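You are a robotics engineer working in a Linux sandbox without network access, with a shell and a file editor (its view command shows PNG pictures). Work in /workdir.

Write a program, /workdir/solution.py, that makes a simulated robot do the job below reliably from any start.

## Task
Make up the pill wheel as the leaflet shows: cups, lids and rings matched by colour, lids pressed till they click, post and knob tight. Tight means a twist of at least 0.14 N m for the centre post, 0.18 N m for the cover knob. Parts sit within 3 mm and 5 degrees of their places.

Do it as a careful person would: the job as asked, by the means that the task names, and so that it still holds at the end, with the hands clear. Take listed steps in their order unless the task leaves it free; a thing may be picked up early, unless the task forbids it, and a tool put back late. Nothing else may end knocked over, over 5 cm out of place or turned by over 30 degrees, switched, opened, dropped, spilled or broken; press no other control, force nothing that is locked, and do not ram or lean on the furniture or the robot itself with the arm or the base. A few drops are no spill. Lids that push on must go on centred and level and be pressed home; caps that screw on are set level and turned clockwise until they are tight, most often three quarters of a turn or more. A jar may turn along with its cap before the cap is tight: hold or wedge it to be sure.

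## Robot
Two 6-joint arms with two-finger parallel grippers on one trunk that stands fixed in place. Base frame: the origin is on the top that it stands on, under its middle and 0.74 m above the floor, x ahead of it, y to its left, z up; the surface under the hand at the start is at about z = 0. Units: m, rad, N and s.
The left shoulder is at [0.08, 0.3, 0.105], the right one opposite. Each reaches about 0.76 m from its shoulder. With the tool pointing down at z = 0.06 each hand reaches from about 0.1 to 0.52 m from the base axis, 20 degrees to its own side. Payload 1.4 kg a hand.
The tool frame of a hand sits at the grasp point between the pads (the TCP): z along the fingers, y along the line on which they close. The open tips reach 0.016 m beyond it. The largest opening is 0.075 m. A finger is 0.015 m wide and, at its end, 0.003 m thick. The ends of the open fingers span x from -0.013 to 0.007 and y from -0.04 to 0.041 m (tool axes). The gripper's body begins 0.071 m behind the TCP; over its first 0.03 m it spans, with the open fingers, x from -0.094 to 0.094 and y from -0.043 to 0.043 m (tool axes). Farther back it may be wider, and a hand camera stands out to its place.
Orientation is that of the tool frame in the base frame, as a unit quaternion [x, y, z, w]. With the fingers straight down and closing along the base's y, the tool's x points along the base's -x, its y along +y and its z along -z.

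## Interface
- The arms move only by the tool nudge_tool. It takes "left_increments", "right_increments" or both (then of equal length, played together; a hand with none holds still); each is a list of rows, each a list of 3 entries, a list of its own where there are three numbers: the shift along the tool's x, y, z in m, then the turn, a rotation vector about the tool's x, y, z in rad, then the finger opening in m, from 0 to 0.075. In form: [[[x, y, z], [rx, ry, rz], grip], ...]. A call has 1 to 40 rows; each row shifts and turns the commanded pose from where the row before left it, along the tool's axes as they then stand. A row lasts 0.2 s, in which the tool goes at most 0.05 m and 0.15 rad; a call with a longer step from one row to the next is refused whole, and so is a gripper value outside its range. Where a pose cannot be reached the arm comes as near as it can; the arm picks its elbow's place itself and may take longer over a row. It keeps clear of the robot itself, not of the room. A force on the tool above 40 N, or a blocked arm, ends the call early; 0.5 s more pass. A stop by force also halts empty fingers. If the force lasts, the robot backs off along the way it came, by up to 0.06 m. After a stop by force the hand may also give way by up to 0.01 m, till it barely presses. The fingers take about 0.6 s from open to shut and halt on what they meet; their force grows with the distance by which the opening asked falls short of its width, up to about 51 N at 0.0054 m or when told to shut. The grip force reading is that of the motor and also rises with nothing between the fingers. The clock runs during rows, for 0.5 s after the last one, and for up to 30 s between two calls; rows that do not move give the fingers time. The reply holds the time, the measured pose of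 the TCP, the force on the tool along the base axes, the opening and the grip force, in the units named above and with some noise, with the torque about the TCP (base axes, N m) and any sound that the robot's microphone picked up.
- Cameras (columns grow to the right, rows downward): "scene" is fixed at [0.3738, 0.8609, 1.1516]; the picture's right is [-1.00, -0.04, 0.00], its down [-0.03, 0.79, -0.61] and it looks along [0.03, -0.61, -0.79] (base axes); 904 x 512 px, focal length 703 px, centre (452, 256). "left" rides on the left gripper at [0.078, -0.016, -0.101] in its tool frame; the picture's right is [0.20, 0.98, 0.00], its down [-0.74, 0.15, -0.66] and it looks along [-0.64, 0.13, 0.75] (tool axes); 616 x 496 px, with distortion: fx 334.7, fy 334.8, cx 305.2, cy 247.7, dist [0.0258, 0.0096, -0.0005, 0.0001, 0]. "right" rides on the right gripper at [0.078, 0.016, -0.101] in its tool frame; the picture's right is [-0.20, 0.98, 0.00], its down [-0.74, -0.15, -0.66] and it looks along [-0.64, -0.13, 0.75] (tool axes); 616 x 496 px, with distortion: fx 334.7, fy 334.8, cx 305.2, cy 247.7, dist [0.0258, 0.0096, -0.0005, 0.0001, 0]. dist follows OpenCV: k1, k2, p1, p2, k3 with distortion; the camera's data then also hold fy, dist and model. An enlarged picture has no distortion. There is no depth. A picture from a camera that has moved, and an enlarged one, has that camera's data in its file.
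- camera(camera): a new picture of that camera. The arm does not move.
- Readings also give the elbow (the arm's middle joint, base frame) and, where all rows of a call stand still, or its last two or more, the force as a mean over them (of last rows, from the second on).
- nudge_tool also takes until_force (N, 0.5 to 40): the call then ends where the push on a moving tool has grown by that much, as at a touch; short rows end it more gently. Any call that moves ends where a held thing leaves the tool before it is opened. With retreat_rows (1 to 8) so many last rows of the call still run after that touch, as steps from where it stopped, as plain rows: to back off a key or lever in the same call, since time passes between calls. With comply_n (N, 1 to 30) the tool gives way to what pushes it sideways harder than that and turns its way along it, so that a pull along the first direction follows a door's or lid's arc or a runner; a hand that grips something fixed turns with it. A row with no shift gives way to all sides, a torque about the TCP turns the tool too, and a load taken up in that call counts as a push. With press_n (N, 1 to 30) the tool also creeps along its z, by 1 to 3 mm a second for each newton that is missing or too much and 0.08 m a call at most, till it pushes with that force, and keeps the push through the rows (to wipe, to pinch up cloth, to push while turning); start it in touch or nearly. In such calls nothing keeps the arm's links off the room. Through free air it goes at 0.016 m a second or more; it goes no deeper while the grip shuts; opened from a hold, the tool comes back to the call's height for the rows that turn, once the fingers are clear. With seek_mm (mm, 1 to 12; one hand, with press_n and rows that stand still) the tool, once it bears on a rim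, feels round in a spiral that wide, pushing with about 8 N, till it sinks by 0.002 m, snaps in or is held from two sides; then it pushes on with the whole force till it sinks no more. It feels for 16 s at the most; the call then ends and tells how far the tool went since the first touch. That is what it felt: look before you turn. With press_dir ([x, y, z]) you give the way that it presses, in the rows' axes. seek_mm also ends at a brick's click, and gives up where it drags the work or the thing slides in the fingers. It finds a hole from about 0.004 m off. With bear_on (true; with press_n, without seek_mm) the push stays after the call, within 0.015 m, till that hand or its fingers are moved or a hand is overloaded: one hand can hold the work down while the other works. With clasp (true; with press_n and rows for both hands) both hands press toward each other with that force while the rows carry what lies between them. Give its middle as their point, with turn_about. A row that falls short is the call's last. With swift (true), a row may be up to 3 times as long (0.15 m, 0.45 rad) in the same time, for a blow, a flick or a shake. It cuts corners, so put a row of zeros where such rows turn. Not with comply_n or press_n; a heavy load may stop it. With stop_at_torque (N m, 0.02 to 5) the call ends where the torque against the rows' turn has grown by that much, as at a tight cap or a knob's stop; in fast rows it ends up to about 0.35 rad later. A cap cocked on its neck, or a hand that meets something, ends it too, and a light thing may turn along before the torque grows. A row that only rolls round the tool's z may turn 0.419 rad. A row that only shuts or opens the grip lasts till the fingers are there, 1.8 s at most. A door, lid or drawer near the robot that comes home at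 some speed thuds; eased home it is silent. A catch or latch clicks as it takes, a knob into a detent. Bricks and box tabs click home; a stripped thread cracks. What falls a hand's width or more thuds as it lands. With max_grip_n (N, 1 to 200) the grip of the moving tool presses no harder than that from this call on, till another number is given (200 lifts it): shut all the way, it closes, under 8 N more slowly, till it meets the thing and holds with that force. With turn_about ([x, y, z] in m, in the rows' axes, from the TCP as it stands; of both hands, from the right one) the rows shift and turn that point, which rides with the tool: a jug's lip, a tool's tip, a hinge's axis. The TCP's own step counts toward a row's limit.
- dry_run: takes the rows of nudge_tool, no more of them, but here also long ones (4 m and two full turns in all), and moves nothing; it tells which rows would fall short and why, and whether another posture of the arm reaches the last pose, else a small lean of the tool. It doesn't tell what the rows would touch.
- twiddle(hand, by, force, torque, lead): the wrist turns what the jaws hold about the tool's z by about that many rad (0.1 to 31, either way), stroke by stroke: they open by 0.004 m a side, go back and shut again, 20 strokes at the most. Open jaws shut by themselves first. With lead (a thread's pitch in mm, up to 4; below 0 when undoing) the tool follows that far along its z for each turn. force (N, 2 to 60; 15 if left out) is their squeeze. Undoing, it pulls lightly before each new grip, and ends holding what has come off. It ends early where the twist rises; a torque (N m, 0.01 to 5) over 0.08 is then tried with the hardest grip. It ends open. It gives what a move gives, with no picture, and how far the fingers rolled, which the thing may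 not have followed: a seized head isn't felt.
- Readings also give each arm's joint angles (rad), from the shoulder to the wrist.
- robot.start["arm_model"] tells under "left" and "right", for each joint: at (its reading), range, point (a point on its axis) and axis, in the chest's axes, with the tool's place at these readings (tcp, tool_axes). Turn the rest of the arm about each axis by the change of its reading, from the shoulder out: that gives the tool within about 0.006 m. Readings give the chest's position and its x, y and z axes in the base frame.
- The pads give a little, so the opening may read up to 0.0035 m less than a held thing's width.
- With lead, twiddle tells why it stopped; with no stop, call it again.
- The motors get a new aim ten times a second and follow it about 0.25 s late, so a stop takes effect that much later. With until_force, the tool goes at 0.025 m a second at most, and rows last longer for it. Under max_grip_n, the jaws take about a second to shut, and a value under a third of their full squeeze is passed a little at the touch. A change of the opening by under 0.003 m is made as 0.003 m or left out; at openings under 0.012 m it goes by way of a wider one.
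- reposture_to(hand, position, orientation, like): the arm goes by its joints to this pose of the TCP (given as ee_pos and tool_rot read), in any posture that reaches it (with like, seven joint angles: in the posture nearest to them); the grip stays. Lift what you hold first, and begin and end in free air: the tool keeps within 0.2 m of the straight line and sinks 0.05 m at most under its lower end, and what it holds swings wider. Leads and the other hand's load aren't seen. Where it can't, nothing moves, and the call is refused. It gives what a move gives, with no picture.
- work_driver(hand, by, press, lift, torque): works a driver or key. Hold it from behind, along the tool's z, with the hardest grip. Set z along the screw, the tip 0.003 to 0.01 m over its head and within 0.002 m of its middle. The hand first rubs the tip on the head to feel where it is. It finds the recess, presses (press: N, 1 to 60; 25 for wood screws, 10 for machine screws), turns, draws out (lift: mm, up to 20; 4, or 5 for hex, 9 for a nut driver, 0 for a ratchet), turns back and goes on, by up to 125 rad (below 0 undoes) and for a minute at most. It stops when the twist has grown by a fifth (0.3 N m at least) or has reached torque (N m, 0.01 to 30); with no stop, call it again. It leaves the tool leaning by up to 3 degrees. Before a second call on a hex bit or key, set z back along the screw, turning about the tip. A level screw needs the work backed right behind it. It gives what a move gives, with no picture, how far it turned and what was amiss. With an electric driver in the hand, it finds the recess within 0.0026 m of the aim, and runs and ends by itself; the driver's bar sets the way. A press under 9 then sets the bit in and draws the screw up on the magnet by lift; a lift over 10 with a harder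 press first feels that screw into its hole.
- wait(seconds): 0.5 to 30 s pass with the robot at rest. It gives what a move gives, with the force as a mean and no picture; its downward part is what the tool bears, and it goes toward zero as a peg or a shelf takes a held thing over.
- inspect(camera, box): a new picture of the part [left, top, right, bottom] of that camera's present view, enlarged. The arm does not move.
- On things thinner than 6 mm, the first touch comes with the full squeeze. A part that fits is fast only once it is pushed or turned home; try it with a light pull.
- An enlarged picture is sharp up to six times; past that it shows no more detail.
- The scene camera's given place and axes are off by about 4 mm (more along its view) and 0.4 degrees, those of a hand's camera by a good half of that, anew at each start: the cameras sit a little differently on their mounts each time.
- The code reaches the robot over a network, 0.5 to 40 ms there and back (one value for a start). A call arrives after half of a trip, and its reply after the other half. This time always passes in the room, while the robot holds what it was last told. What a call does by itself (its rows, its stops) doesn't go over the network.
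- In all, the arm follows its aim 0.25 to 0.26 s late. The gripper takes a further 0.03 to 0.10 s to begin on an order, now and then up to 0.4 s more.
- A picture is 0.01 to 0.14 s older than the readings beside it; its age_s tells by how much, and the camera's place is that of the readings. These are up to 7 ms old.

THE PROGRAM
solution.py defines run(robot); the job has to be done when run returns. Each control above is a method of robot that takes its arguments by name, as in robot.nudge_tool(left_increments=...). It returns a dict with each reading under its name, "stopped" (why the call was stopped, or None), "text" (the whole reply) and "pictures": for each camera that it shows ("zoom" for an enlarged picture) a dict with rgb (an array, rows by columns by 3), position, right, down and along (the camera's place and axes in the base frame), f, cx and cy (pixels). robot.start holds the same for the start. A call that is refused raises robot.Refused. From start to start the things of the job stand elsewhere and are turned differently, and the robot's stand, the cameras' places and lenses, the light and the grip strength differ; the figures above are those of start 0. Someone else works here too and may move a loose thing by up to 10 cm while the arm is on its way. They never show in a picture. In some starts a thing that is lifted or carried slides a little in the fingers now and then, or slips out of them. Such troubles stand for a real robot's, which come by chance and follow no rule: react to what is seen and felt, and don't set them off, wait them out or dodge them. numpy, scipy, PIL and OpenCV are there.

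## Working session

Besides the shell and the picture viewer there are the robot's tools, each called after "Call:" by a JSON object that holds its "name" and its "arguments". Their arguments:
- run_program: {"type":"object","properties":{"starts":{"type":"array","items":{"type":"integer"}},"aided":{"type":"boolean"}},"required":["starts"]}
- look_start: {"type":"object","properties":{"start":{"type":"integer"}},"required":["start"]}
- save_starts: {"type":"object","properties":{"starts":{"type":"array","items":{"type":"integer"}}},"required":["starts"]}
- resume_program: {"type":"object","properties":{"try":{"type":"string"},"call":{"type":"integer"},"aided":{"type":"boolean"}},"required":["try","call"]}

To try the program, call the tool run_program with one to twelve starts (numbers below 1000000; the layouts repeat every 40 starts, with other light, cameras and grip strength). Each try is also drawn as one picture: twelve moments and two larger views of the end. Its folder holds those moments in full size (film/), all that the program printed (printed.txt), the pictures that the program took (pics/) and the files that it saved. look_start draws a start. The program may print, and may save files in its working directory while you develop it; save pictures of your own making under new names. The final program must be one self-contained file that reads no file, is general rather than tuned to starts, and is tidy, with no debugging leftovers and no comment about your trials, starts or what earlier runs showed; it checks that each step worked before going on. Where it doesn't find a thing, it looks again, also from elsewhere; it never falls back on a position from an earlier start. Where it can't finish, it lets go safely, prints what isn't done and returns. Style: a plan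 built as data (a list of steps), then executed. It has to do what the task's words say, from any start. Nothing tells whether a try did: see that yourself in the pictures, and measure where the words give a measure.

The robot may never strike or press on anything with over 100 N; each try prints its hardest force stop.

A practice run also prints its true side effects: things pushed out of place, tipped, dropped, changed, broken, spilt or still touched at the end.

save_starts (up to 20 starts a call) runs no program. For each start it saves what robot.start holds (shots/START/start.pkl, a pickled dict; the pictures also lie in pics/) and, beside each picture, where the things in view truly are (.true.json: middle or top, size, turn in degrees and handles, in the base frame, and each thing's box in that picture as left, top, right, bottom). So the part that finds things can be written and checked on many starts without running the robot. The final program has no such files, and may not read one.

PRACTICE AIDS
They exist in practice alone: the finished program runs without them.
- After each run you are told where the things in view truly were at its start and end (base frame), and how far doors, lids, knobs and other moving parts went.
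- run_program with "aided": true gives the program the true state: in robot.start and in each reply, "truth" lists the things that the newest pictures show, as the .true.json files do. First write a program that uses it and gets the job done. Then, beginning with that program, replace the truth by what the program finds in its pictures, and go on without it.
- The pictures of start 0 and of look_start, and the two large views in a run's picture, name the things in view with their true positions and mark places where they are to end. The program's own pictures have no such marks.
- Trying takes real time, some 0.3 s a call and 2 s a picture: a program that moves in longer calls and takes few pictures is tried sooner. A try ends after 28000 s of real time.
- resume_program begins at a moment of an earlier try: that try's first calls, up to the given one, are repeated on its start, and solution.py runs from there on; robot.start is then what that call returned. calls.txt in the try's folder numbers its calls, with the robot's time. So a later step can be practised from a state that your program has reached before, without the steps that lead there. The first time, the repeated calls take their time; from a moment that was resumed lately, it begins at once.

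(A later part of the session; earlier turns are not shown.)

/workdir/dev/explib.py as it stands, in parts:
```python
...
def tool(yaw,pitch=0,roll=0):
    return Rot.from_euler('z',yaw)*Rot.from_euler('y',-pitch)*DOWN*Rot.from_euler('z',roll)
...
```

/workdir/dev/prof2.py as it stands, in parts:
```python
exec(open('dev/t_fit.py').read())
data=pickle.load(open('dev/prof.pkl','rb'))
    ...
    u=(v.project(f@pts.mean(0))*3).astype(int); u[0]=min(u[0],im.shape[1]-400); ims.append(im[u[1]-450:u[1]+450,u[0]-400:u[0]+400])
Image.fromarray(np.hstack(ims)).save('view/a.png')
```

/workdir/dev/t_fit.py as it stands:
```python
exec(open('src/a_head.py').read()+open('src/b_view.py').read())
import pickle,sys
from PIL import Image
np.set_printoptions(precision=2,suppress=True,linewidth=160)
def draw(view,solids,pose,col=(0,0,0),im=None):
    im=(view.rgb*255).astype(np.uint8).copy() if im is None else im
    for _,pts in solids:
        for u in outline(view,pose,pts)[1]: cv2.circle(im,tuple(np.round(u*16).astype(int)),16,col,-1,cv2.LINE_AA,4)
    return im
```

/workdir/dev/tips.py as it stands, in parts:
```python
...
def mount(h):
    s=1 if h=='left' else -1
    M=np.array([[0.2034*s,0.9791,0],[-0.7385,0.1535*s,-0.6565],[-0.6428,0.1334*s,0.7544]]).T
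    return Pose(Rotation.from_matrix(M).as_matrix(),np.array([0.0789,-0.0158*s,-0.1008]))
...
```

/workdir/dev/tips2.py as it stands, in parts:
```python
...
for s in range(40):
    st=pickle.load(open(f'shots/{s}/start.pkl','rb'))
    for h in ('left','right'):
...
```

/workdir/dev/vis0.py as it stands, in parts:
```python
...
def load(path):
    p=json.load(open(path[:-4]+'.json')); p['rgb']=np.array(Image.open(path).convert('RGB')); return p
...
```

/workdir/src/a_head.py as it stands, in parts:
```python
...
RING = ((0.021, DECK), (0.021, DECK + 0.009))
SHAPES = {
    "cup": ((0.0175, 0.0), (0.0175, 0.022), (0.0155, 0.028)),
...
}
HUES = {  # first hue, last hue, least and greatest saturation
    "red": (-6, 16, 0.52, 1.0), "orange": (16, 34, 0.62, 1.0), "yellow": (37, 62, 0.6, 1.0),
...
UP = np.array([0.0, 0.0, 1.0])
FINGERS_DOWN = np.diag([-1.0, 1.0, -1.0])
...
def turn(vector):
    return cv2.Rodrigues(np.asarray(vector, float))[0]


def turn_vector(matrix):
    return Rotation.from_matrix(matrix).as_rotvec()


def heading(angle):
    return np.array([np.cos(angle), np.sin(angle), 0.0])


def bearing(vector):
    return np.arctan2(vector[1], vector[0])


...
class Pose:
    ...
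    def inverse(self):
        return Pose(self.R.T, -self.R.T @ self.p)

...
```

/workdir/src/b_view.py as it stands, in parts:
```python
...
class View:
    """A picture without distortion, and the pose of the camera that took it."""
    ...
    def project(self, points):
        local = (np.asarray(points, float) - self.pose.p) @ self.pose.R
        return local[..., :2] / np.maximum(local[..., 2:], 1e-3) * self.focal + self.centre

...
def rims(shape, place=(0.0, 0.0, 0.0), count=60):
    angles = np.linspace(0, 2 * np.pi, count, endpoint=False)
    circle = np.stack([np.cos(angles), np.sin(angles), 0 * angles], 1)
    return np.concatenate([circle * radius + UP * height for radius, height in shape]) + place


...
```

```bash
cd /workdir; cat > dev/v1.py <<'EOF'
import pickle,numpy as np
np.set_printoptions(precision=2,suppress=True,linewidth=170)
for s in (0,16):
    L=pickle.load(open(f'runs/008_start{s}/log.pkl','rb')); c=np.array([0.36,0.2,0.12]); print(s)
    pq=None
    for i,(tag,qa,qr,pa,pr,F,text,t) in enumerate(L):
        if s==0 or tag in('big','still'):
            if s==16 and i>85: break
            if tag.startswith('ax') and i%2: pq=qr; continue
            print(tag,'aim',(pa-c)*1000,'err',(pr-pa)*1000,'lag deg',np.degrees(qa-qr),'dq',np.sign(np.round(np.degrees(qr-pq),1)).astype(int) if pq is not None else '',F)
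        pq=qr
EOF
python dev/v1.py
```

```text
0
rep aim [0. 0. 0.] err [-0.2 -0.4 -1.4] lag deg [ 0.06 -0.43  0.18 -0.22  0.02 -0.06] dq  [2.0, -1.0, 0.5]
pre aim [-20.   0.   0.] err [-0.4  1.4 -0.7] lag deg [-0.23 -0.15 -0.03 -0.18 -0.01  0.  ] dq [-1 -1  1 -1  0  1] [5.7, -0.9, 2.3]
ax0 aim [-10.   0.   0.] err [-1.5  0.2  0.2] lag deg [ 0.03  0.45 -0.53  0.18 -0.03 -0.26] dq [ 1  1 -1  1  0 -1] [-7.7, 2.4, -2.9]
ax0 aim [-6.  0.  0.] err [-1.  -1.1  0.6] lag deg [ 0.17  0.51 -0.47  0.33  0.01 -0.52] dq [ 0  1 -1  1  0  1] [-2.6, 0.8, -1.2]
ax0 aim [-2.  0.  0.] err [-1.4 -2.   0.8] lag deg [ 0.33  0.43 -0.35  0.17  0.04 -0.55] dq [ 0  1 -1  1  0 -1] [-9.3, 3.3, -4.6]
ax0 aim [2. 0. 0.] err [-0.9 -2.3 -0.2] lag deg [ 0.35  0.42 -0.55  0.49  0.01 -0.69] dq [ 0  1 -1  1  0  0] [-2.2, 0.1, -0.4]
ax0 aim [6. 0. 0.] err [ 0.9 -2.3 -0.2] lag deg [ 0.28  0.13 -0.14  0.49 -0.02 -0.62] dq [ 1  1 -1  1  0 -1] [-1.3, -0.6, -0.2]
ax0 aim [4. 0. 0.] err [ 1.1 -3.1 -0.6] lag deg [ 0.42 -0.33  0.34  0.11 -0.03 -0.54] dq [-1  0  1  1  0  0] [2.9, -1.5, -0.5]
ax0 aim [2. 0. 0.] err [ 1.1 -1.9 -1.3] lag deg [ 0.2  -0.46  0.3   0.04  0.03 -0.43] dq [-1 -1  1  0  0  0] [4.2, -1.5, 2.1]
ax0 aim [0. 0. 0.] err [-0.1 -0.9 -1.2] lag deg [ 0.12 -0.37  0.16 -0.16 -0.01 -0.35] dq [ 0 -1  1  0  0  0] [4.3, -0.2, 1.0]
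ax0 aim [-2.  0.  0.] err [-1.  -0.6 -1.9] lag deg [ 0.12 -0.15 -0.3   0.08 -0.01 -0.35] dq [-1 -1  1 -1  0  1] [3.0, -1.1, 0.6]
ax0 aim [-4.  0.  0.] err [ 0.   0.1 -2. ] lag deg [-0.04 -0.32 -0.09  0.05 -0.01 -0.19] dq [ 1 -1  1 -1  0  0] [6.9, -2.3, 3.0]
ax0 aim [-6.  0.  0.] err [ 0.3 -0.1 -0.9] lag deg [-0.01 -0.41  0.28 -0.23 -0.01 -0.11] dq [ 0 -1  1  1  0  0] [3.6, -0.9, 0.8]
pre aim [  0. -20.   0.] err [-2.3 -0.9 -0.5] lag deg [ 0.23  0.7  -1.02  0.58  0.03 -0.34] dq [-1  1 -1  1  0  1] [-4.6, 1.4, -4.4]
ax1 aim [ 0. -8.  0.] err [-0.1 -2.6 -2.1] lag deg [ 0.34 -0.24 -0.18  0.3   0.04 -0.69] dq [ 1  0  1 -1  0 -1] [1.8, -2.1, 1.0]
ax1 aim [ 0. -4.  0.] err [ 0.6 -2.8 -1.9] lag deg [ 0.34 -0.4   0.09  0.2   0.03 -0.69] dq [ 1 -1  1 -1 -1 -1] [2.5, -1.1, 0.4]
ax1 aim [0. 0. 0.] err [ 0.1 -1.8 -1.2] lag deg [ 0.22 -0.22  0.01  0.11  0.03 -0.56] dq [ 1 -1  1  0  0 -1] [1.5, -1.9, 0.9]
ax1 aim [0. 4. 0.] err [-0.4 -2.4 -1.1] lag deg [ 0.37 -0.28  0.09 -0.06 -0.05 -0.71] dq [ 1 -1  1  0  0 -1] [2.2, -1.3, 0.5]
ax1 aim [0. 5. 0.] err [-0.7 -1.4 -1.9] lag deg [ 0.21 -0.37 -0.02 -0.08  0.01 -0.44] dq [0 0 0 0 0 0] [1.8, -1.0, 0.8]
ax1 aim [0. 3. 0.] err [-1.1  0.1 -1.9] lag deg [-0.   -0.19 -0.26 -0.02  0.02 -0.23] dq [0 0 0 0 0 0] [3.0, -0.8, 0.1]
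ax1 aim [0. 1. 0.] err [-1.3  0.8 -1.9] lag deg [-0.06  0.11 -0.62  0.26 -0.05 -0.06] dq [-1 -1  1 -1  1  1] [4.6, -0.6, 0.8]
ax1 aim [ 0. -1.  0.] err [-1.7  1.1 -1.8] lag deg [-0.1   0.11 -0.62  0.15 -0.01 -0.01] dq [-1  0 -1  1  0  1] [-1.2, 0.9, -1.5]
ax1 aim [ 0. -3.  0.] err [-0.2  1.2 -0.5] lag deg [-0.19  0.13 -0.29  0.16  0.    0.07] dq [-1  0 -1  0  0  1] [-1.8, 0.4, -0.7]
ax1 aim [ 0. -5.  0.] err [-1.   0.5  0.2] lag deg [-0.03  0.25 -0.3   0.04  0.    0.03] dq [-1  1 -1  0  0  1] [-1.5, 0.8, -1.3]
ax1 aim [ 0. -7.  0.] err [-1.5  0.8  1. ] lag deg [-0.05  0.38 -0.29 -0.1   0.    0.05] dq [-1  0 -1  1  0  1] [-2.7, 1.2, -1.3]
pre aim [  0.   0. -20.] err [-0.7 -1.6  0.5] lag deg [ 0.26  0.06  0.03 -0.09  0.   -0.38] dq [ 1 -1  1 -1  0 -1] [4.1, -2.8, 2.4]
ax2 aim [  0.   0. -10.] err [-1.8 -1.1 -2.9] lag deg [ 0.24 -0.03 -0.67  0.35 -0.01 -0.36] dq [ 0  0 -1  1  0  0] [-5.3, 0.4, -3.2]
ax2 aim [ 0.  0. -6.] err [ 0.  -0.7 -1. ] lag deg [ 0.08 -0.03 -0.18  0.22  0.   -0.31] dq [ 0  0 -1  1  0  0] [-1.1, -0.8, -1.4]
ax2 aim [ 0.  0. -2.] err [ 0.  -0.8 -0.4] lag deg [ 0.1  -0.04 -0.04  0.08  0.   -0.32] dq [ 0  0 -1  1  0  0] [-2.9, 0.9, -3.2]
ax2 aim [0. 0. 2.] err [ 0.5 -0.6 -1.1] lag deg [ 0.04  0.11 -0.35  0.5   0.05 -0.15] dq [ 1 -1 -1  0  0 -1] [6.2, -3.2, 2.1]
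ax2 aim [0. 0. 6.] err [ 0.1 -0.5 -1.9] lag deg [ 0.06 -0.03 -0.39  0.42  0.   -0.17] dq [ 1  0 -1  1  0 -1] [-1.5, 0.8, -1.7]
ax2 aim [0. 0. 4.] err [ 0.1  0.  -0.4] lag deg [-0.02 -0.01 -0.07  0.09  0.   -0.1 ] dq [ 1  0  1  0  0 -1] [0.9, -0.2, 0.4]
ax2 aim [0. 0. 2.] err [-0.1 -0.5 -0.1] lag deg [ 0.05 -0.11  0.11 -0.1   0.03 -0.17] dq [-1  1  1 -1  0  1] [-4.4, 1.2, -2.1]
ax2 aim [0. 0. 0.] err [-0.5 -0.4 -0.9] lag deg [ 0.06 -0.01 -0.21  0.11  0.03 -0.17] dq [ 0  1  1 -1 -1  0] [4.0, -1.4, 1.2]
ax2 aim [ 0.  0. -2.] err [-0.2 -0.5  0. ] lag deg [ 0.06 -0.09  0.1  -0.12  0.03 -0.17] dq [-1  0  1 -1  0  1] [0.6, -0.1, 1.5]
ax2 aim [ 0.  0. -4.] err [-0.7 -0.5  0.6] lag deg [ 0.08  0.02  0.09 -0.22  0.03 -0.19] dq [ 0 -1  1 -1  0  0] [1.1, -0.3, 1.1]
ax2 aim [ 0.  0. -6.] err [-0.3 -0.6  0.6] lag deg [ 0.09 -0.08  0.22 -0.25  0.03 -0.09] dq [ 1  0  0 -1 -1 -1] [0.6, 0.5, 1.3]
big aim [ -46.04 -110.17  -19.34] err [-0.56  1.07  0.34] lag deg [-0.15  0.05 -0.03 -0.19  0.16  0.34] dq [-1 -1  1 -1 -1  1] [-0.8, 1.5, -1.4]
still aim [ -46.04 -110.17  -19.34] err [-0.76  0.57  0.14] lag deg [-0.11  0.1  -0.14 -0.05  0.24  0.3 ] dq [ 0  0  1 -1 -1  0] [-1.1, 1.3, -0.6]
big aim [82.55 25.59  9.18] err [-0.45 -2.19  2.82] lag deg [ 0.41  0.35  0.17 -0.11 -0.21 -0.15] dq [ 1  1 -1  1  1 -1] [-11.8, 0.8, -5.9]
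big aim [ 87.01  75.8  -19.89] err [-1.01 -2.1   0.79] lag deg [ 0.32  0.09  0.01 -0.23 -0.1  -0.39] dq [ 1  1  1 -1 -1 -1] [8.2, -0.2, 3.1]
big aim [-93.28  55.12 -12.97] err [ 0.38 -0.42 -0.13] lag deg [ 0.1   0.15 -0.13  0.24 -0.   -0.13] dq [ 0 -1  1 -1 -1  1] [6.0, 0.4, 2.9]
big aim [  8.29 -48.07  -3.09] err [ 0.21  0.07 -2.61] lag deg [-0.12  0.28 -0.98  1.1   0.25  0.52] dq [-1  1 -1  1 -1  1] [-7.6, 3.3, -3.9]
big aim [-75.14  40.95   5.89] err [ 1.74  0.35 -0.69] lag deg [-0.22 -0.45  0.26  0.08 -0.02  0.04] dq [-1 -1  1  0  1 -1] [4.9, -1.3, 2.2]
still aim [-75.14  40.95   5.89] err [ 1.54  0.45 -0.69] lag deg [-0.3  -0.53  0.34 -0.05  0.07  0.02] dq [ 1  1 -1  1 -1  0] [1.8, -0.4, 1.5]
big aim [-23.26 119.33  19.23] err [-0.34 -1.83 -1.93] lag deg [ 0.39  0.44 -0.91  0.81 -0.01  0.07] dq [ 1  1 -1  1  1  1] [-2.2, -0.9, -1.0]
big aim [30.09 45.23 -4.44] err [-1.89  3.07  1.84] lag deg [-0.51  0.43 -0.2  -0.3   0.14  0.49] dq [-1  1 -1 -1 -1  1] [-4.9, 1.0, -2.3]
big aim [44.3   6.09 -7.59] err [-0.2   1.11  0.99] lag deg [-0.17 -0.02  0.24 -0.33 -0.01 -0.11] dq [-1  1 -1  1  1 -1] [-7.5, 2.8, -2.5]
big aim [ 77.9  104.17  -5.69] err [ 0.   -0.57  0.19] lag deg [ 0.22  0.55 -0.77  0.68 -0.22  0.35] dq [ 1  1 -1  1  1  1] [-6.8, 0.3, -3.3]
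big aim [-35.63  22.63  -6.48] err [-2.67  2.77 -1.22] lag deg [-0.41  0.48 -0.88  0.18  0.07  0.49] dq [-1 -1  1 -1 -1  1] [6.0, -0.1, 2.5]
still aim [-35.63  22.63  -6.48] err [-2.97  2.87 -1.32] lag deg [-0.38  0.42 -0.85  0.07 -0.01  0.46] dq [0 1 0 1 1 0] [2.2, 0.4, 0.4]
big aim [ 78.05 -65.48   4.93] err [-18.55  17.98  -0.83] lag deg [ -1.78  11.59 -20.31   9.58   0.11  -3.14] dq [-1  1 -1  1 -1 -1] [-4.0, 1.7, -1.6]
big aim [ 66.53  68.9  -10.43] err [-30.23  14.1   -1.47] lag deg [ -1.83   6.94 -10.31   3.18   0.18  -2.75] dq [ 1 -1  1 -1 -1 -1] [4.4, -2.1, 1.6]
big aim [-88.29 -39.33 -13.99] err [-22.01   3.93  -2.41] lag deg [ 0.99  5.44 -5.52  0.11  0.16 -5.27] dq [-1 -1  1 -1  0  1] [6.2, -3.3, 2.0]
big aim [ 59.26 -64.65 -17.92] err [-19.96  15.75  -2.68] lag deg [ -1.3    8.18 -13.61   6.22  -0.17  -2.9 ] dq [ 1  1 -1  1  1 -1] [-10.3, 3.9, -3.7]
big aim [-60.3  -98.22   3.21] err [-15.4    6.82  -4.51] lag deg [ 0.11  4.18 -6.33  2.31  0.04 -4.29] dq [-1 -1  1 -1 -1  1] [4.4, -2.4, -0.2]
still aim [-60.3  -98.22   3.21] err [-15.6    6.72  -4.71] lag deg [ 0.11  4.11 -6.31  2.27  0.1  -4.29] dq [ 0  1  0  0 -1  0] [1.4, -1.2, 0.9]
big aim [ 34.4  -72.12  17.68] err [-19.5   12.92  -2.38] lag deg [ -0.72   7.71 -12.53   5.45  -0.29  -3.53] dq [ 1  1 -1  1  1 -1] [-10.5, 4.8, -5.0]
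big aim [-78.9   30.99  17.09] err [-28.8    2.71  -5.39] lag deg [ 0.68  6.28 -7.21  1.05 -0.02 -4.87] dq [ 1 -1  1 -1 -1  1] [1.5, -2.1, 1.8]
big aim [90.92 -0.03 -2.99] err [-26.12  19.73  -1.31] lag deg [ -2.16  10.4  -17.55   7.49  -0.06  -1.68] dq [ 1  1 -1  1  0  1] [-12.6, 1.6, -5.0]
big aim [ 99.02 107.75  -1.6 ] err [-32.52  16.85  -1.7 ] lag deg [ -2.93  10.42 -17.34   7.25  -0.14  -1.16] dq [ 1 -1  1 -1  1  1] [2.0, -1.0, 0.1]
big aim [-0.52  7.03 11.43] err [-26.18   8.97  -0.43] lag deg [-1.2   6.57 -8.16  1.51  0.31 -2.77] dq [-1 -1  1 -1 -1  1] [6.2, 0.2, 2.8]
still aim [-0.52  7.03 11.43] err [-25.88   9.07  -0.63] lag deg [-1.23  6.51 -8.14  1.55  0.31 -2.74] dq [0 1 0 0 0 0] [3.2, 0.4, -0.4]
big aim [46.9  50.67 17.28] err [-27.4   12.03  -1.18] lag deg [ -1.73   8.01 -11.64   4.32  -0.04  -2.55] dq [ 1  1 -1  1  1 -1] [7.2, -1.7, 3.1]
big aim [ 45.8  102.58  18.72] err [-32.2   12.32  -4.02] lag deg [ -1.96   7.37 -10.86   3.49   0.    -2.32] dq [ 1 -1  1 -1  0 -1] [4.2, -1.3, 1.7]
big aim [ 72.73 115.49  18.29] err [-33.63  13.31  -3.29] lag deg [ -2.03   8.2  -12.35   4.41   0.01  -2.18] dq [ 1  1 -1  1  0 -1] [-6.5, -1.2, -4.3]
big aim [94.53 93.58 12.89] err [-31.73  18.72  -2.99] lag deg [ -2.68   9.8  -16.     6.78   0.08  -1.67] dq [-1  1 -1  1 -1  1] [5.5, 0.4, 1.9]
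16
big aim [ -46.04 -110.17  -19.34] err [ 1.04 -0.03 -0.36] lag deg [-0.14 -0.25  0.23  0.01  0.16  0.45] dq [-1 -1  1 -1  1  1] [0.5, -0.5, 1.0]
still aim [ -46.04 -110.17  -19.34] err [ 0.84 -0.03 -0.16] lag deg [-0.12 -0.22  0.24 -0.1   0.08 -0.05] dq [0 0 0 1 1 1] [0.4, 0.7, 1.1]
big aim [82.55 25.59  9.18] err [10.65 -0.49 -2.38] lag deg [-0.07  0.26 -0.71  3.17  0.01  0.33] dq [ 1  1 -1  1  1 -1] [-13.1, 0.8, -7.0]
big aim [ 87.01  75.8  -19.89] err [-1.01 -2.2   3.49] lag deg [ 0.37  0.55 -0.05 -0.18 -0.15 -0.22] dq [ 1  1  1 -1  1 -1] [9.2, 0.3, 3.6]
big aim [-93.28  55.12 -12.97] err [-1.92 -1.42 -0.63] lag deg [ 0.28 -0.16 -0.09 -0.31  0.16 -0.06] dq [-1 -1  1 -1 -1  1] [6.8, 1.3, 3.2]
big aim [  8.29 -48.07  -3.09] err [ 0.31  0.87 -1.01] lag deg [-0.27  0.67 -1.11  1.17  0.26  0.41] dq [-1  1 -1  1 -1  1] [-6.2, 3.1, -3.4]
big aim [-75.14  40.95   5.89] err [0.04 1.25 1.41] lag deg [-0.3  -0.06  0.36 -0.41 -0.02 -0.14] dq [-1 -1  1  1  1 -1] [-1.3, 2.1, -2.0]
still aim [-75.14  40.95   5.89] err [0.14 1.15 1.31] lag deg [-0.27 -0.07  0.35 -0.39 -0.02 -0.01] dq [ 0  0  0  0  0 -1] [1.0, -0.1, 0.5]
big aim [-23.26 119.33  19.23] err [ 0.46 -1.23 -1.73] lag deg [ 0.25  0.14 -0.53  0.62  0.11  0.33] dq [ 1  1 -1  1 -1  1] [-5.9, -1.3, -2.5]
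big aim [30.09 45.23 -4.44] err [-0.39  1.07  0.14] lag deg [-0.29  0.09 -0.12 -0.01  0.25  0.15] dq [-1  1 -1 -1 -1  1] [-11.1, 2.1, -4.9]
big aim [44.3   6.09 -7.59] err [0.9  0.41 1.39] lag deg [-0.15 -0.22  0.65 -0.44  0.11  0.13] dq [-1  1 -1  1  1 -1] [6.4, -1.6, 2.2]
big aim [ 77.9  104.17  -5.69] err [ 1.8  -2.17  1.39] lag deg [0.34 0.25 0.04 0.4  0.01 0.12] dq [ 1  1 -1  1  1  1] [-12.9, -1.1, -5.8]
big aim [-35.63  22.63  -6.48] err [-1.27  0.27 -0.62] lag deg [-0.08 -0.34  0.14 -0.45  0.21  0.28] dq [-1 -1  1 -1 -1  1] [9.1, -0.3, 2.3]
still aim [-35.63  22.63  -6.48] err [-1.77  0.47 -0.92] lag deg [-0.11 -0.33  0.03 -0.47  0.24  0.31] dq [0 0 1 0 0 0] [1.4, -1.1, 0.1]
big aim [ 78.05 -65.48   4.93] err [-4.45  9.18 -3.73] lag deg [ -1.36  11.27 -19.98  13.17   0.13  -3.32] dq [-1  1 -1  1  1 -1] [-14.3, 5.6, -6.8]
big aim [ 66.53  68.9  -10.43] err [-31.93  13.    -4.57] lag deg [ -1.48   7.15 -11.35   3.87  -0.11  -3.  ] dq [ 1 -1  1 -1  1 -1] [6.7, -0.4, 2.3]
```

```bash
cd /workdir; python - <<'EOF'
s=open('src/a_head.py').read()
a=s.index("SHAPES = {"); b=s.index("HUES = {")
s=s[:a]+'''STUD_TOP = 0.025
POST_BODY, POST_TOP = 0.043, 0.068
COVER_RADIUS, COVER_ROOF = 0.085, 0.042
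SHAPES = {
    "cup": ((0.015, 0.0), (0.01735, 0.002), (0.0174, 0.0215), (0.0156, 0.0265), (0.0152, 0.028)),
    "lid": ((0.0178, 0.0), (0.0176, 0.0103), (0.0167, 0.0113)),
    "knob": ((0.0143, 0.0), (0.0143, 0.016), (0.012, 0.018)),
    "post": ((0.013, 0.0), (0.013, POST_BODY)),
    "cover": ((0.016, COVER_ROOF), (0.016, 0.057)),
}
'''+s[b:]
open('src/a_head.py','w').write(s)
EOF
cat > src/c_arm.py <<'EOF'
# ---------------------------------------------------------------- arms

UPPER_ARM, FOREARM, WRIST_LINK = 0.264, 0.2522, 0.074
SHOULDER_OUT, SHOULDER_UP, ELBOW_BEND = 0.02, 0.105, 0.2404
CRANK = np.array([0.044, 0.0, 0.1664])  # from the grasp point to the wrist
WIDE_OPEN = 0.075
STILL = [0.0, 0.0, 0.0]
# What an arm's readings may be off by: joint zeros, place and slant of its foot, droop of the wrist, camera mount.
ERROR_SPREAD = np.array([0.02] * 3 + [0.05] * 3 + [0.015] * 3 + [0.008] * 2 + [0.02] * 2 + [0.004] * 3)


def linkage(root, joints):
    """Shoulder, elbow, forearm's end and wrist, and the pose of the tool."""
    swing, lift, elbow, nod, lean, roll = joints
    out = heading(swing)
    pitch = np.pi - ELBOW_BEND - lift - elbow - nod
    links = [root + SHOULDER_OUT * out + SHOULDER_UP * UP]
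    for length, slope in ((UPPER_ARM, lift), (FOREARM, lift + elbow), (WRIST_LINK, np.pi - pitch)):
        links.append(links[-1] + length * (np.sin(slope) * out + np.cos(slope) * UP))
    axes = wrist_axes(swing, pitch, lean, roll)
    return np.array(links), Pose(axes @ FINGERS_DOWN, links[-1] - axes @ CRANK)


def wrist_axes(swing, pitch, lean, roll):
    return turn(UP * swing) @ turn([0, -pitch, 0]) @ turn([lean, 0, 0]) @ turn(UP * roll)


def to_polar(root, pose):
    """Swing and radius of the wrist, height of the grasp point, and the hand's pitch, lean and roll."""
    axes = pose.R @ FINGERS_DOWN
    wrist = pose.p + axes @ CRANK - root
    local = turn(-UP * bearing(wrist)) @ axes
    return np.array([bearing(wrist), np.hypot(wrist[0], wrist[1]), pose.p[2], np.arctan2(-local[0, 2], local[2, 2]),
                     -np.arcsin(np.clip(local[1, 2], -1, 1)), np.arctan2(local[1, 0], local[1, 1])])


def from_polar(root, polar):
    swing, radius, height, pitch, lean, roll = polar
    axes = wrist_axes(swing, pitch, lean, roll)
    place = root + radius * heading(swing) - axes @ CRANK
    return Pose(axes @ FINGERS_DOWN, np.array([place[0], place[1], height]))


def joints_for(root, pose):
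    swing, radius, height, pitch, lean, roll = to_polar(root, pose)
    out = radius - WRIST_LINK * np.sin(pitch) - SHOULDER_OUT
    up = height + (pose.R @ FINGERS_DOWN @ CRANK)[2] + WRIST_LINK * np.cos(pitch) - SHOULDER_UP
    stretch = (out ** 2 + up ** 2 - UPPER_ARM ** 2 - FOREARM ** 2) / (2 * UPPER_ARM * FOREARM)
    elbow = np.arccos(np.clip(stretch, -1, 1))
    lift = np.arctan2(out, up) - np.arctan2(FOREARM * np.sin(elbow), UPPER_ARM + FOREARM * np.cos(elbow))
    return np.array([swing, lift, elbow, np.pi - ELBOW_BEND - pitch - lift - elbow, lean, roll])


def joint_errors(joints, errors):
    pitch = np.pi - ELBOW_BEND - joints[1:4].sum()
    return errors[:6] + [0, 0, 0, errors[11] * np.sin(pitch), errors[12] * np.sin(joints[4]), 0]


class Arm:
    """One arm. Its poses are true ones; what the motors read is corrected by the calibration."""

    def __init__(self, robot, side):
        self.robot, self.side = robot, side
        self.sign = 1 if side == "left" else -1
        self.root = np.array([0.06, 0.3 * self.sign, 0.0])
        back, inward = 2.58, 3.02
        self.lowest = np.array([-inward if self.sign > 0 else -back, -1.53, 0.06, -1.53, -1.53, -2.05])
        self.highest = np.array([back if self.sign > 0 else inward, 2.05, 2.8, 1.53, 1.53, 2.05])
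        self.errors = np.zeros(len(ERROR_SPREAD))
        self.calibrated = False
        self.gap = WIDE_OPEN
        self.load = self.hold = None  # the thing in the hand, and its pose in the tool's axes
        self.note(robot.start)
        self.camera = Camera(robot, side)
        self.mount = self.reading.inverse() @ self.camera.given
        self.mount_shift = np.zeros(3)

    def note(self, reply):
        self.reply = reply
        self.reading = Pose(Rotation.from_quat(reply[self.side + "_tool_rot"]).as_matrix(),
                            np.array(reply[self.side + "_ee_pos"], float))
        self.opening = reply[self.side + "_opening"]
        return reply

    def foot(self, errors):
        slant = turn([errors[9], errors[10], 0])
        return Pose(slant, self.root - slant @ self.root + errors[6:9])

    def true_pose(self, reading, errors):
        joints = joints_for(self.root, reading)
        return self.foot(errors) @ linkage(self.root, joints + joint_errors(joints, errors))[1]

    def lens(self, errors):
        """The camera's pose in the tool's axes."""
        return Pose(turn(errors[13:16]) @ self.mount.R, self.mount.p + self.mount_shift)

    @property
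    def pose(self):
        return self.true_pose(self.reading, self.errors)

    def joints(self, pose):
        """What the joints have to read for the tool to be there."""
        true = joints_for(self.root, self.foot(self.errors).inverse() @ pose)
        return true - joint_errors(true - joint_errors(true, self.errors), self.errors)

    def reserve(self, pose):
        """How far the nearest joint stays from its stop, in rad; negative beyond reach."""
        read = self.joints(pose)
        both = np.array([read, read + joint_errors(read, self.errors)])
        return float(min((both - self.lowest).min(), (self.highest - both).min()))

    def rows(self, path):
        rows, last = [], self.reading
        for pose in path:
            aim = linkage(self.root, np.clip(self.joints(pose), self.lowest, self.highest))[1]
            for between in line(last, aim, 0.045, 0.14):
                step = last.inverse() @ between
                rows.append([step.p.tolist(), turn_vector(step.R).tolist(), self.gap])
                last = between
        return rows

    def play(self, rows, **options):
        for first in range(0, len(rows), 40):
            self.note(self.robot.nudge_tool(**{self.side + "_increments": rows[first:first + 40]}, **options))
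            if self.reply["stopped"]:
                break
        return self.reply["stopped"]

    def pause(self, count=1):
        return [[STILL, STILL, self.gap]] * count

    def follow(self, path, **options):
        return self.play(self.rows(path) + self.pause(), **options)

    def move(self, goal, pace=0.02, **options):
        return self.follow(line(self.pose, goal, pace, 0.12), **options)

    def settle(self, goal, within=0.001, tries=4):
        """Nudges the trailing joints on until the tool is at the goal; tells whether it got there."""
        for attempt in range(tries + 1):
            miss = self.pose.inverse() @ goal
            if np.linalg.norm(miss.p * [1, 1, 0.6]) < within and np.linalg.norm(turn_vector(miss.R)) < 20 * within:
                return True
            if attempt == tries or self.move(goal):
                return False

    def jaws(self, gap, **options):
        self.gap = float(np.clip(gap, 0, WIDE_OPEN))
        return self.play(self.pause(3), **options)

    def look(self, at=None, radius=0.04):
        view = self.camera.view(self.pose @ self.lens(self.errors), at, radius)
        self.reading = view.pose @ self.mount.inverse()
        view.pose = self.pose @ self.lens(self.errors)
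        return view


def line(start, end, pace, twist):
    """Poses in even steps after start, up to end."""
    shift, swivel = end.p - start.p, turn_vector(end.R @ start.R.T)
    count = int(max(np.linalg.norm(shift) / pace, np.linalg.norm(swivel) / twist)) + 1
    return [Pose(turn(swivel * k / count) @ start.R, start.p + shift * k / count) for k in range(1, count + 1)]


EOF
python - <<'EOF'
import pickle,numpy as np
d=pickle.load(open('/workdir/runs/007_start16/log.pkl','rb'))
for l in d['log'][:3]:
    print({k:(v if k!='rgb' else v.shape) for k,v in l['pic'].items()}); print({k:(v if k!='rgb' else v.shape) for k,v in l['zoom'].items()})
st=pickle.load(open('/workdir/shots/0/start.pkl','rb')); print({k:(v if k!='rgb' else v.shape) for k,v in st['pictures']['scene'].items()})
EOF
```

```text
{'position': array([ 0.2207, -0.0614,  0.1264]), 'right': array([ 0.7955,  0.6003, -0.0817]), 'down': array([ 0.3111, -0.2892,  0.9053]), 'along': array([ 0.5199, -0.7456, -0.4169]), 'f': 334.7, 'cx': 305.2, 'cy': 247.7, 'fy': 334.8, 'dist': array([ 0.0258,  0.0096, -0.0005,  0.0001,  0.    ]), 'model': 'radial', 'age_s': 0.029, 'rgb': (496, 616, 3)}
{'position': array([ 0.2207, -0.0614,  0.1264]), 'right': array([ 0.7956,  0.6003, -0.0817]), 'down': array([ 0.3111, -0.2892,  0.9053]), 'along': array([ 0.5198, -0.7456, -0.4169]), 'f': 939.9, 'cx': 315.5, 'cy': 485.1, 'age_s': 0.039, 'rgb': (500, 616, 3)}
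{'position': array([0.1191, 0.0911, 0.172 ]), 'right': array([ 0.2217,  0.9751, -0.0011]), 'down': array([ 0.7363, -0.1666,  0.6559]), 'along': array([ 0.6394, -0.1463, -0.7548]), 'f': 334.7, 'cx': 305.2, 'cy': 247.7, 'fy': 334.8, 'dist': array([ 0.0258,  0.0096, -0.0005,  0.0001,  0.    ]), 'model': 'radial', 'age_s': 0.04, 'rgb': (496, 616, 3)}
{'position': array([0.119, 0.091, 0.172]), 'right': array([ 0.2219,  0.975 , -0.001 ]), 'down': array([ 0.7363, -0.1669,  0.6557]), 'along': array([ 0.6393, -0.1463, -0.7549]), 'f': 939.9, 'cx': 321.8, 'cy': 491.8, 'age_s': 0.026, 'rgb': (500, 616, 3)}
{'position': array([0.2942, 0.0809, 0.1724]), 'right': array([ 0.9414, -0.3374, -0.0047]), 'down': array([-0.2513, -0.7105,  0.6572]), 'along': array([-0.2251, -0.6175, -0.7537]), 'f': 334.7, 'cx': 305.2, 'cy': 247.7, 'fy': 334.8, 'dist': array([ 0.0258,  0.0096, -0.0005,  0.0001,  0.    ]), 'model': 'radial', 'age_s': 0.038, 'rgb': (496, 616, 3)}
{'position': array([0.2942, 0.0809, 0.1724]), 'right': array([ 0.9413, -0.3377, -0.0049]), 'down': array([-0.2515, -0.7105,  0.6572]), 'along': array([-0.2254, -0.6174, -0.7537]), 'f': 939.9, 'cx': 308.8, 'cy': 502.2, 'age_s': 0.024, 'rgb': (500, 616, 3)}
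{'position': array([0.3738, 0.8609, 1.1516]), 'right': array([-0.9991, -0.0421,  0.    ]), 'down': array([-0.0335,  0.7937, -0.6074]), 'along': array([ 0.0256, -0.6068, -0.7944]), 'f': 703.4, 'cx': 452.0, 'cy': 256.0, 'age_s': 0.08, 'rgb': (512, 904, 3)}
```

```bash
cd /workdir; cat > dev/v1.py <<'EOF'
exec(open('dev/t_fit.py').read())
ims=[]
for s in (1,2,3,4,6,9,11,13,17,20,24,31):
    st=pickle.load(open(f'shots/{s}/start.pkl','rb')); v=View(st['pictures']['scene']); im=(v.rgb*255).astype(np.uint8).copy()
    for z in (0,0.3,0.6):
        for u in v.project(rims(((0.05 if z==0 else 0.02,z),),(-0.04,0,0),20)): cv2.circle(im,tuple(u.astype(int)),1,(255,0,0),-1)
    cv2.putText(im,str(s),(10,40),0,1.2,(255,0,0),3); ims.append(cv2.resize(im,(603,341),interpolation=cv2.INTER_AREA))
Image.fromarray(np.vstack([np.hstack(ims[i:i+3]) for i in (0,3,6,9)])).save('view/a.png')
EOF
python dev/v1.py
```

```text
(no output)
```

View /workdir/view/a.png

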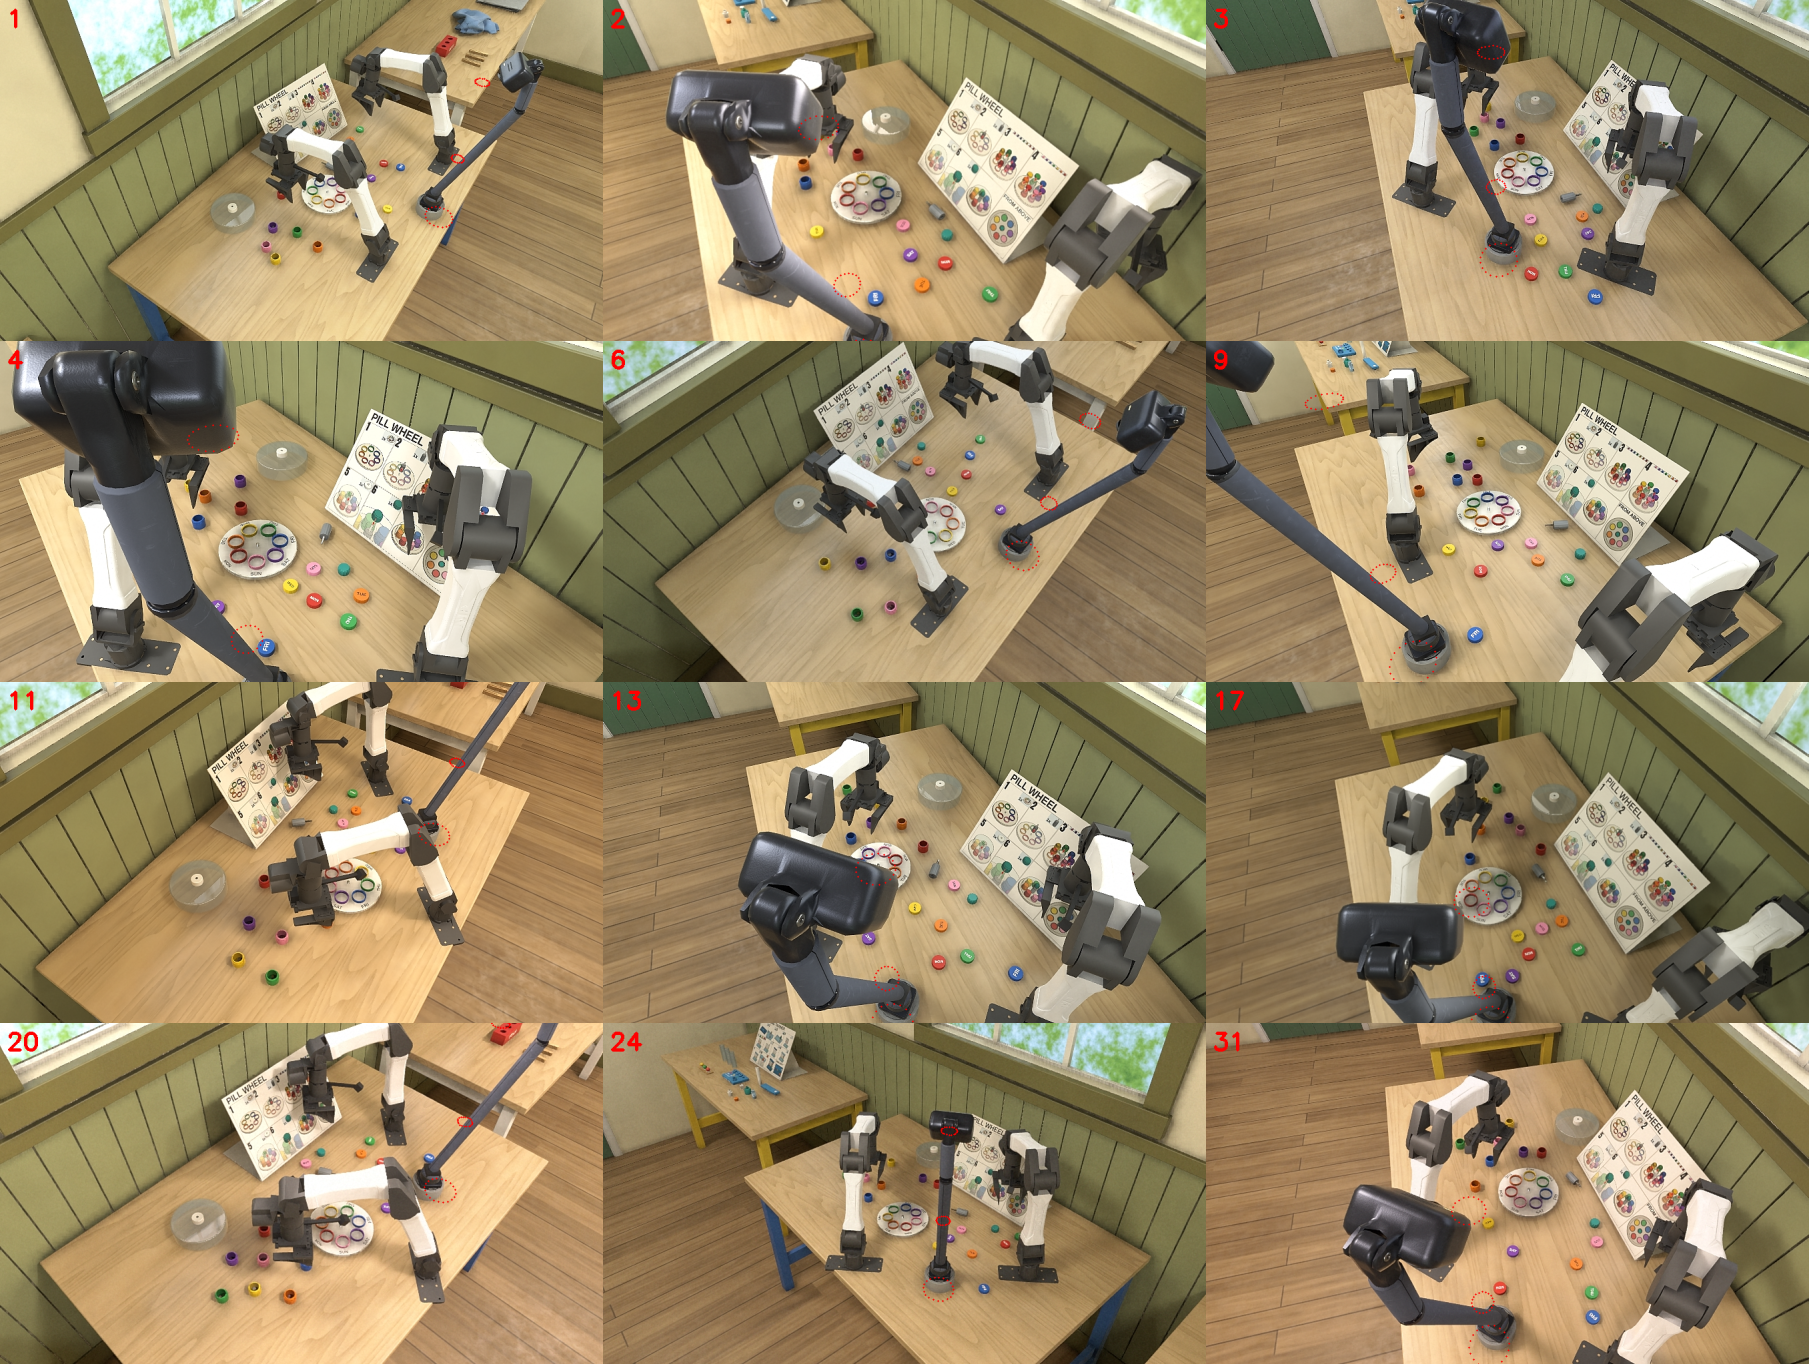

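```bash
cd /workdir; cat > dev/v1.py <<'EOF'
exec(open('dev/t_fit.py').read())
import json,glob
ims=[]
for s in (1,6,9,3):
    st=pickle.load(open(f'shots/{s}/start.pkl','rb')); v=View(st['pictures']['scene']); im=(v.rgb*255).astype(np.uint8).copy()
    for x,z,r in ((0,0,0.047),(0,0.035,0.047),(0,0.08,0.03),(-0.06,0.25,0.02),(-0.145,0.5,0.02)):
        for u in v.project(rims(((r,z),),(x,0,0),24)): cv2.circle(im,tuple(u.astype(int)),1,(255,0,0),-1)
    for y in (.3,-.3):
        P=np.array([[.06+a*.037,y+b*.1,0.01] for a,b in((1,1),(1,-1),(-1,-1),(-1,1))]); cv2.polylines(im,[v.project(P).astype(np.int32)],True,(255,0,0),1)
        for z in (0.02,0.07,0.14):
            for u in v.project(rims(((0.04,z),),(0.06,y,0),24)): cv2.circle(im,tuple(u.astype(int)),1,(0,255,255),-1)
    ims.append(im)
Image.fromarray(np.vstack([np.hstack(ims[i:i+2]) for i in (0,2)])).save('view/a.png')
for s in range(40):
    for f in glob.glob(f'shots/{s}/pics/*.true.json'):
        t=[x for x in json.load(open(f))['things'] if 'leaf' in x['name']]
        if t: print(s,t[0]['centre'],t[0]['size'],t[0]['yaw'],end=' | '); break
EOF
python dev/v1.py
```

```text
11 [0.465, -0.262, 0.133] [0.42, 0.193, 0.265] -134.0 | 
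```

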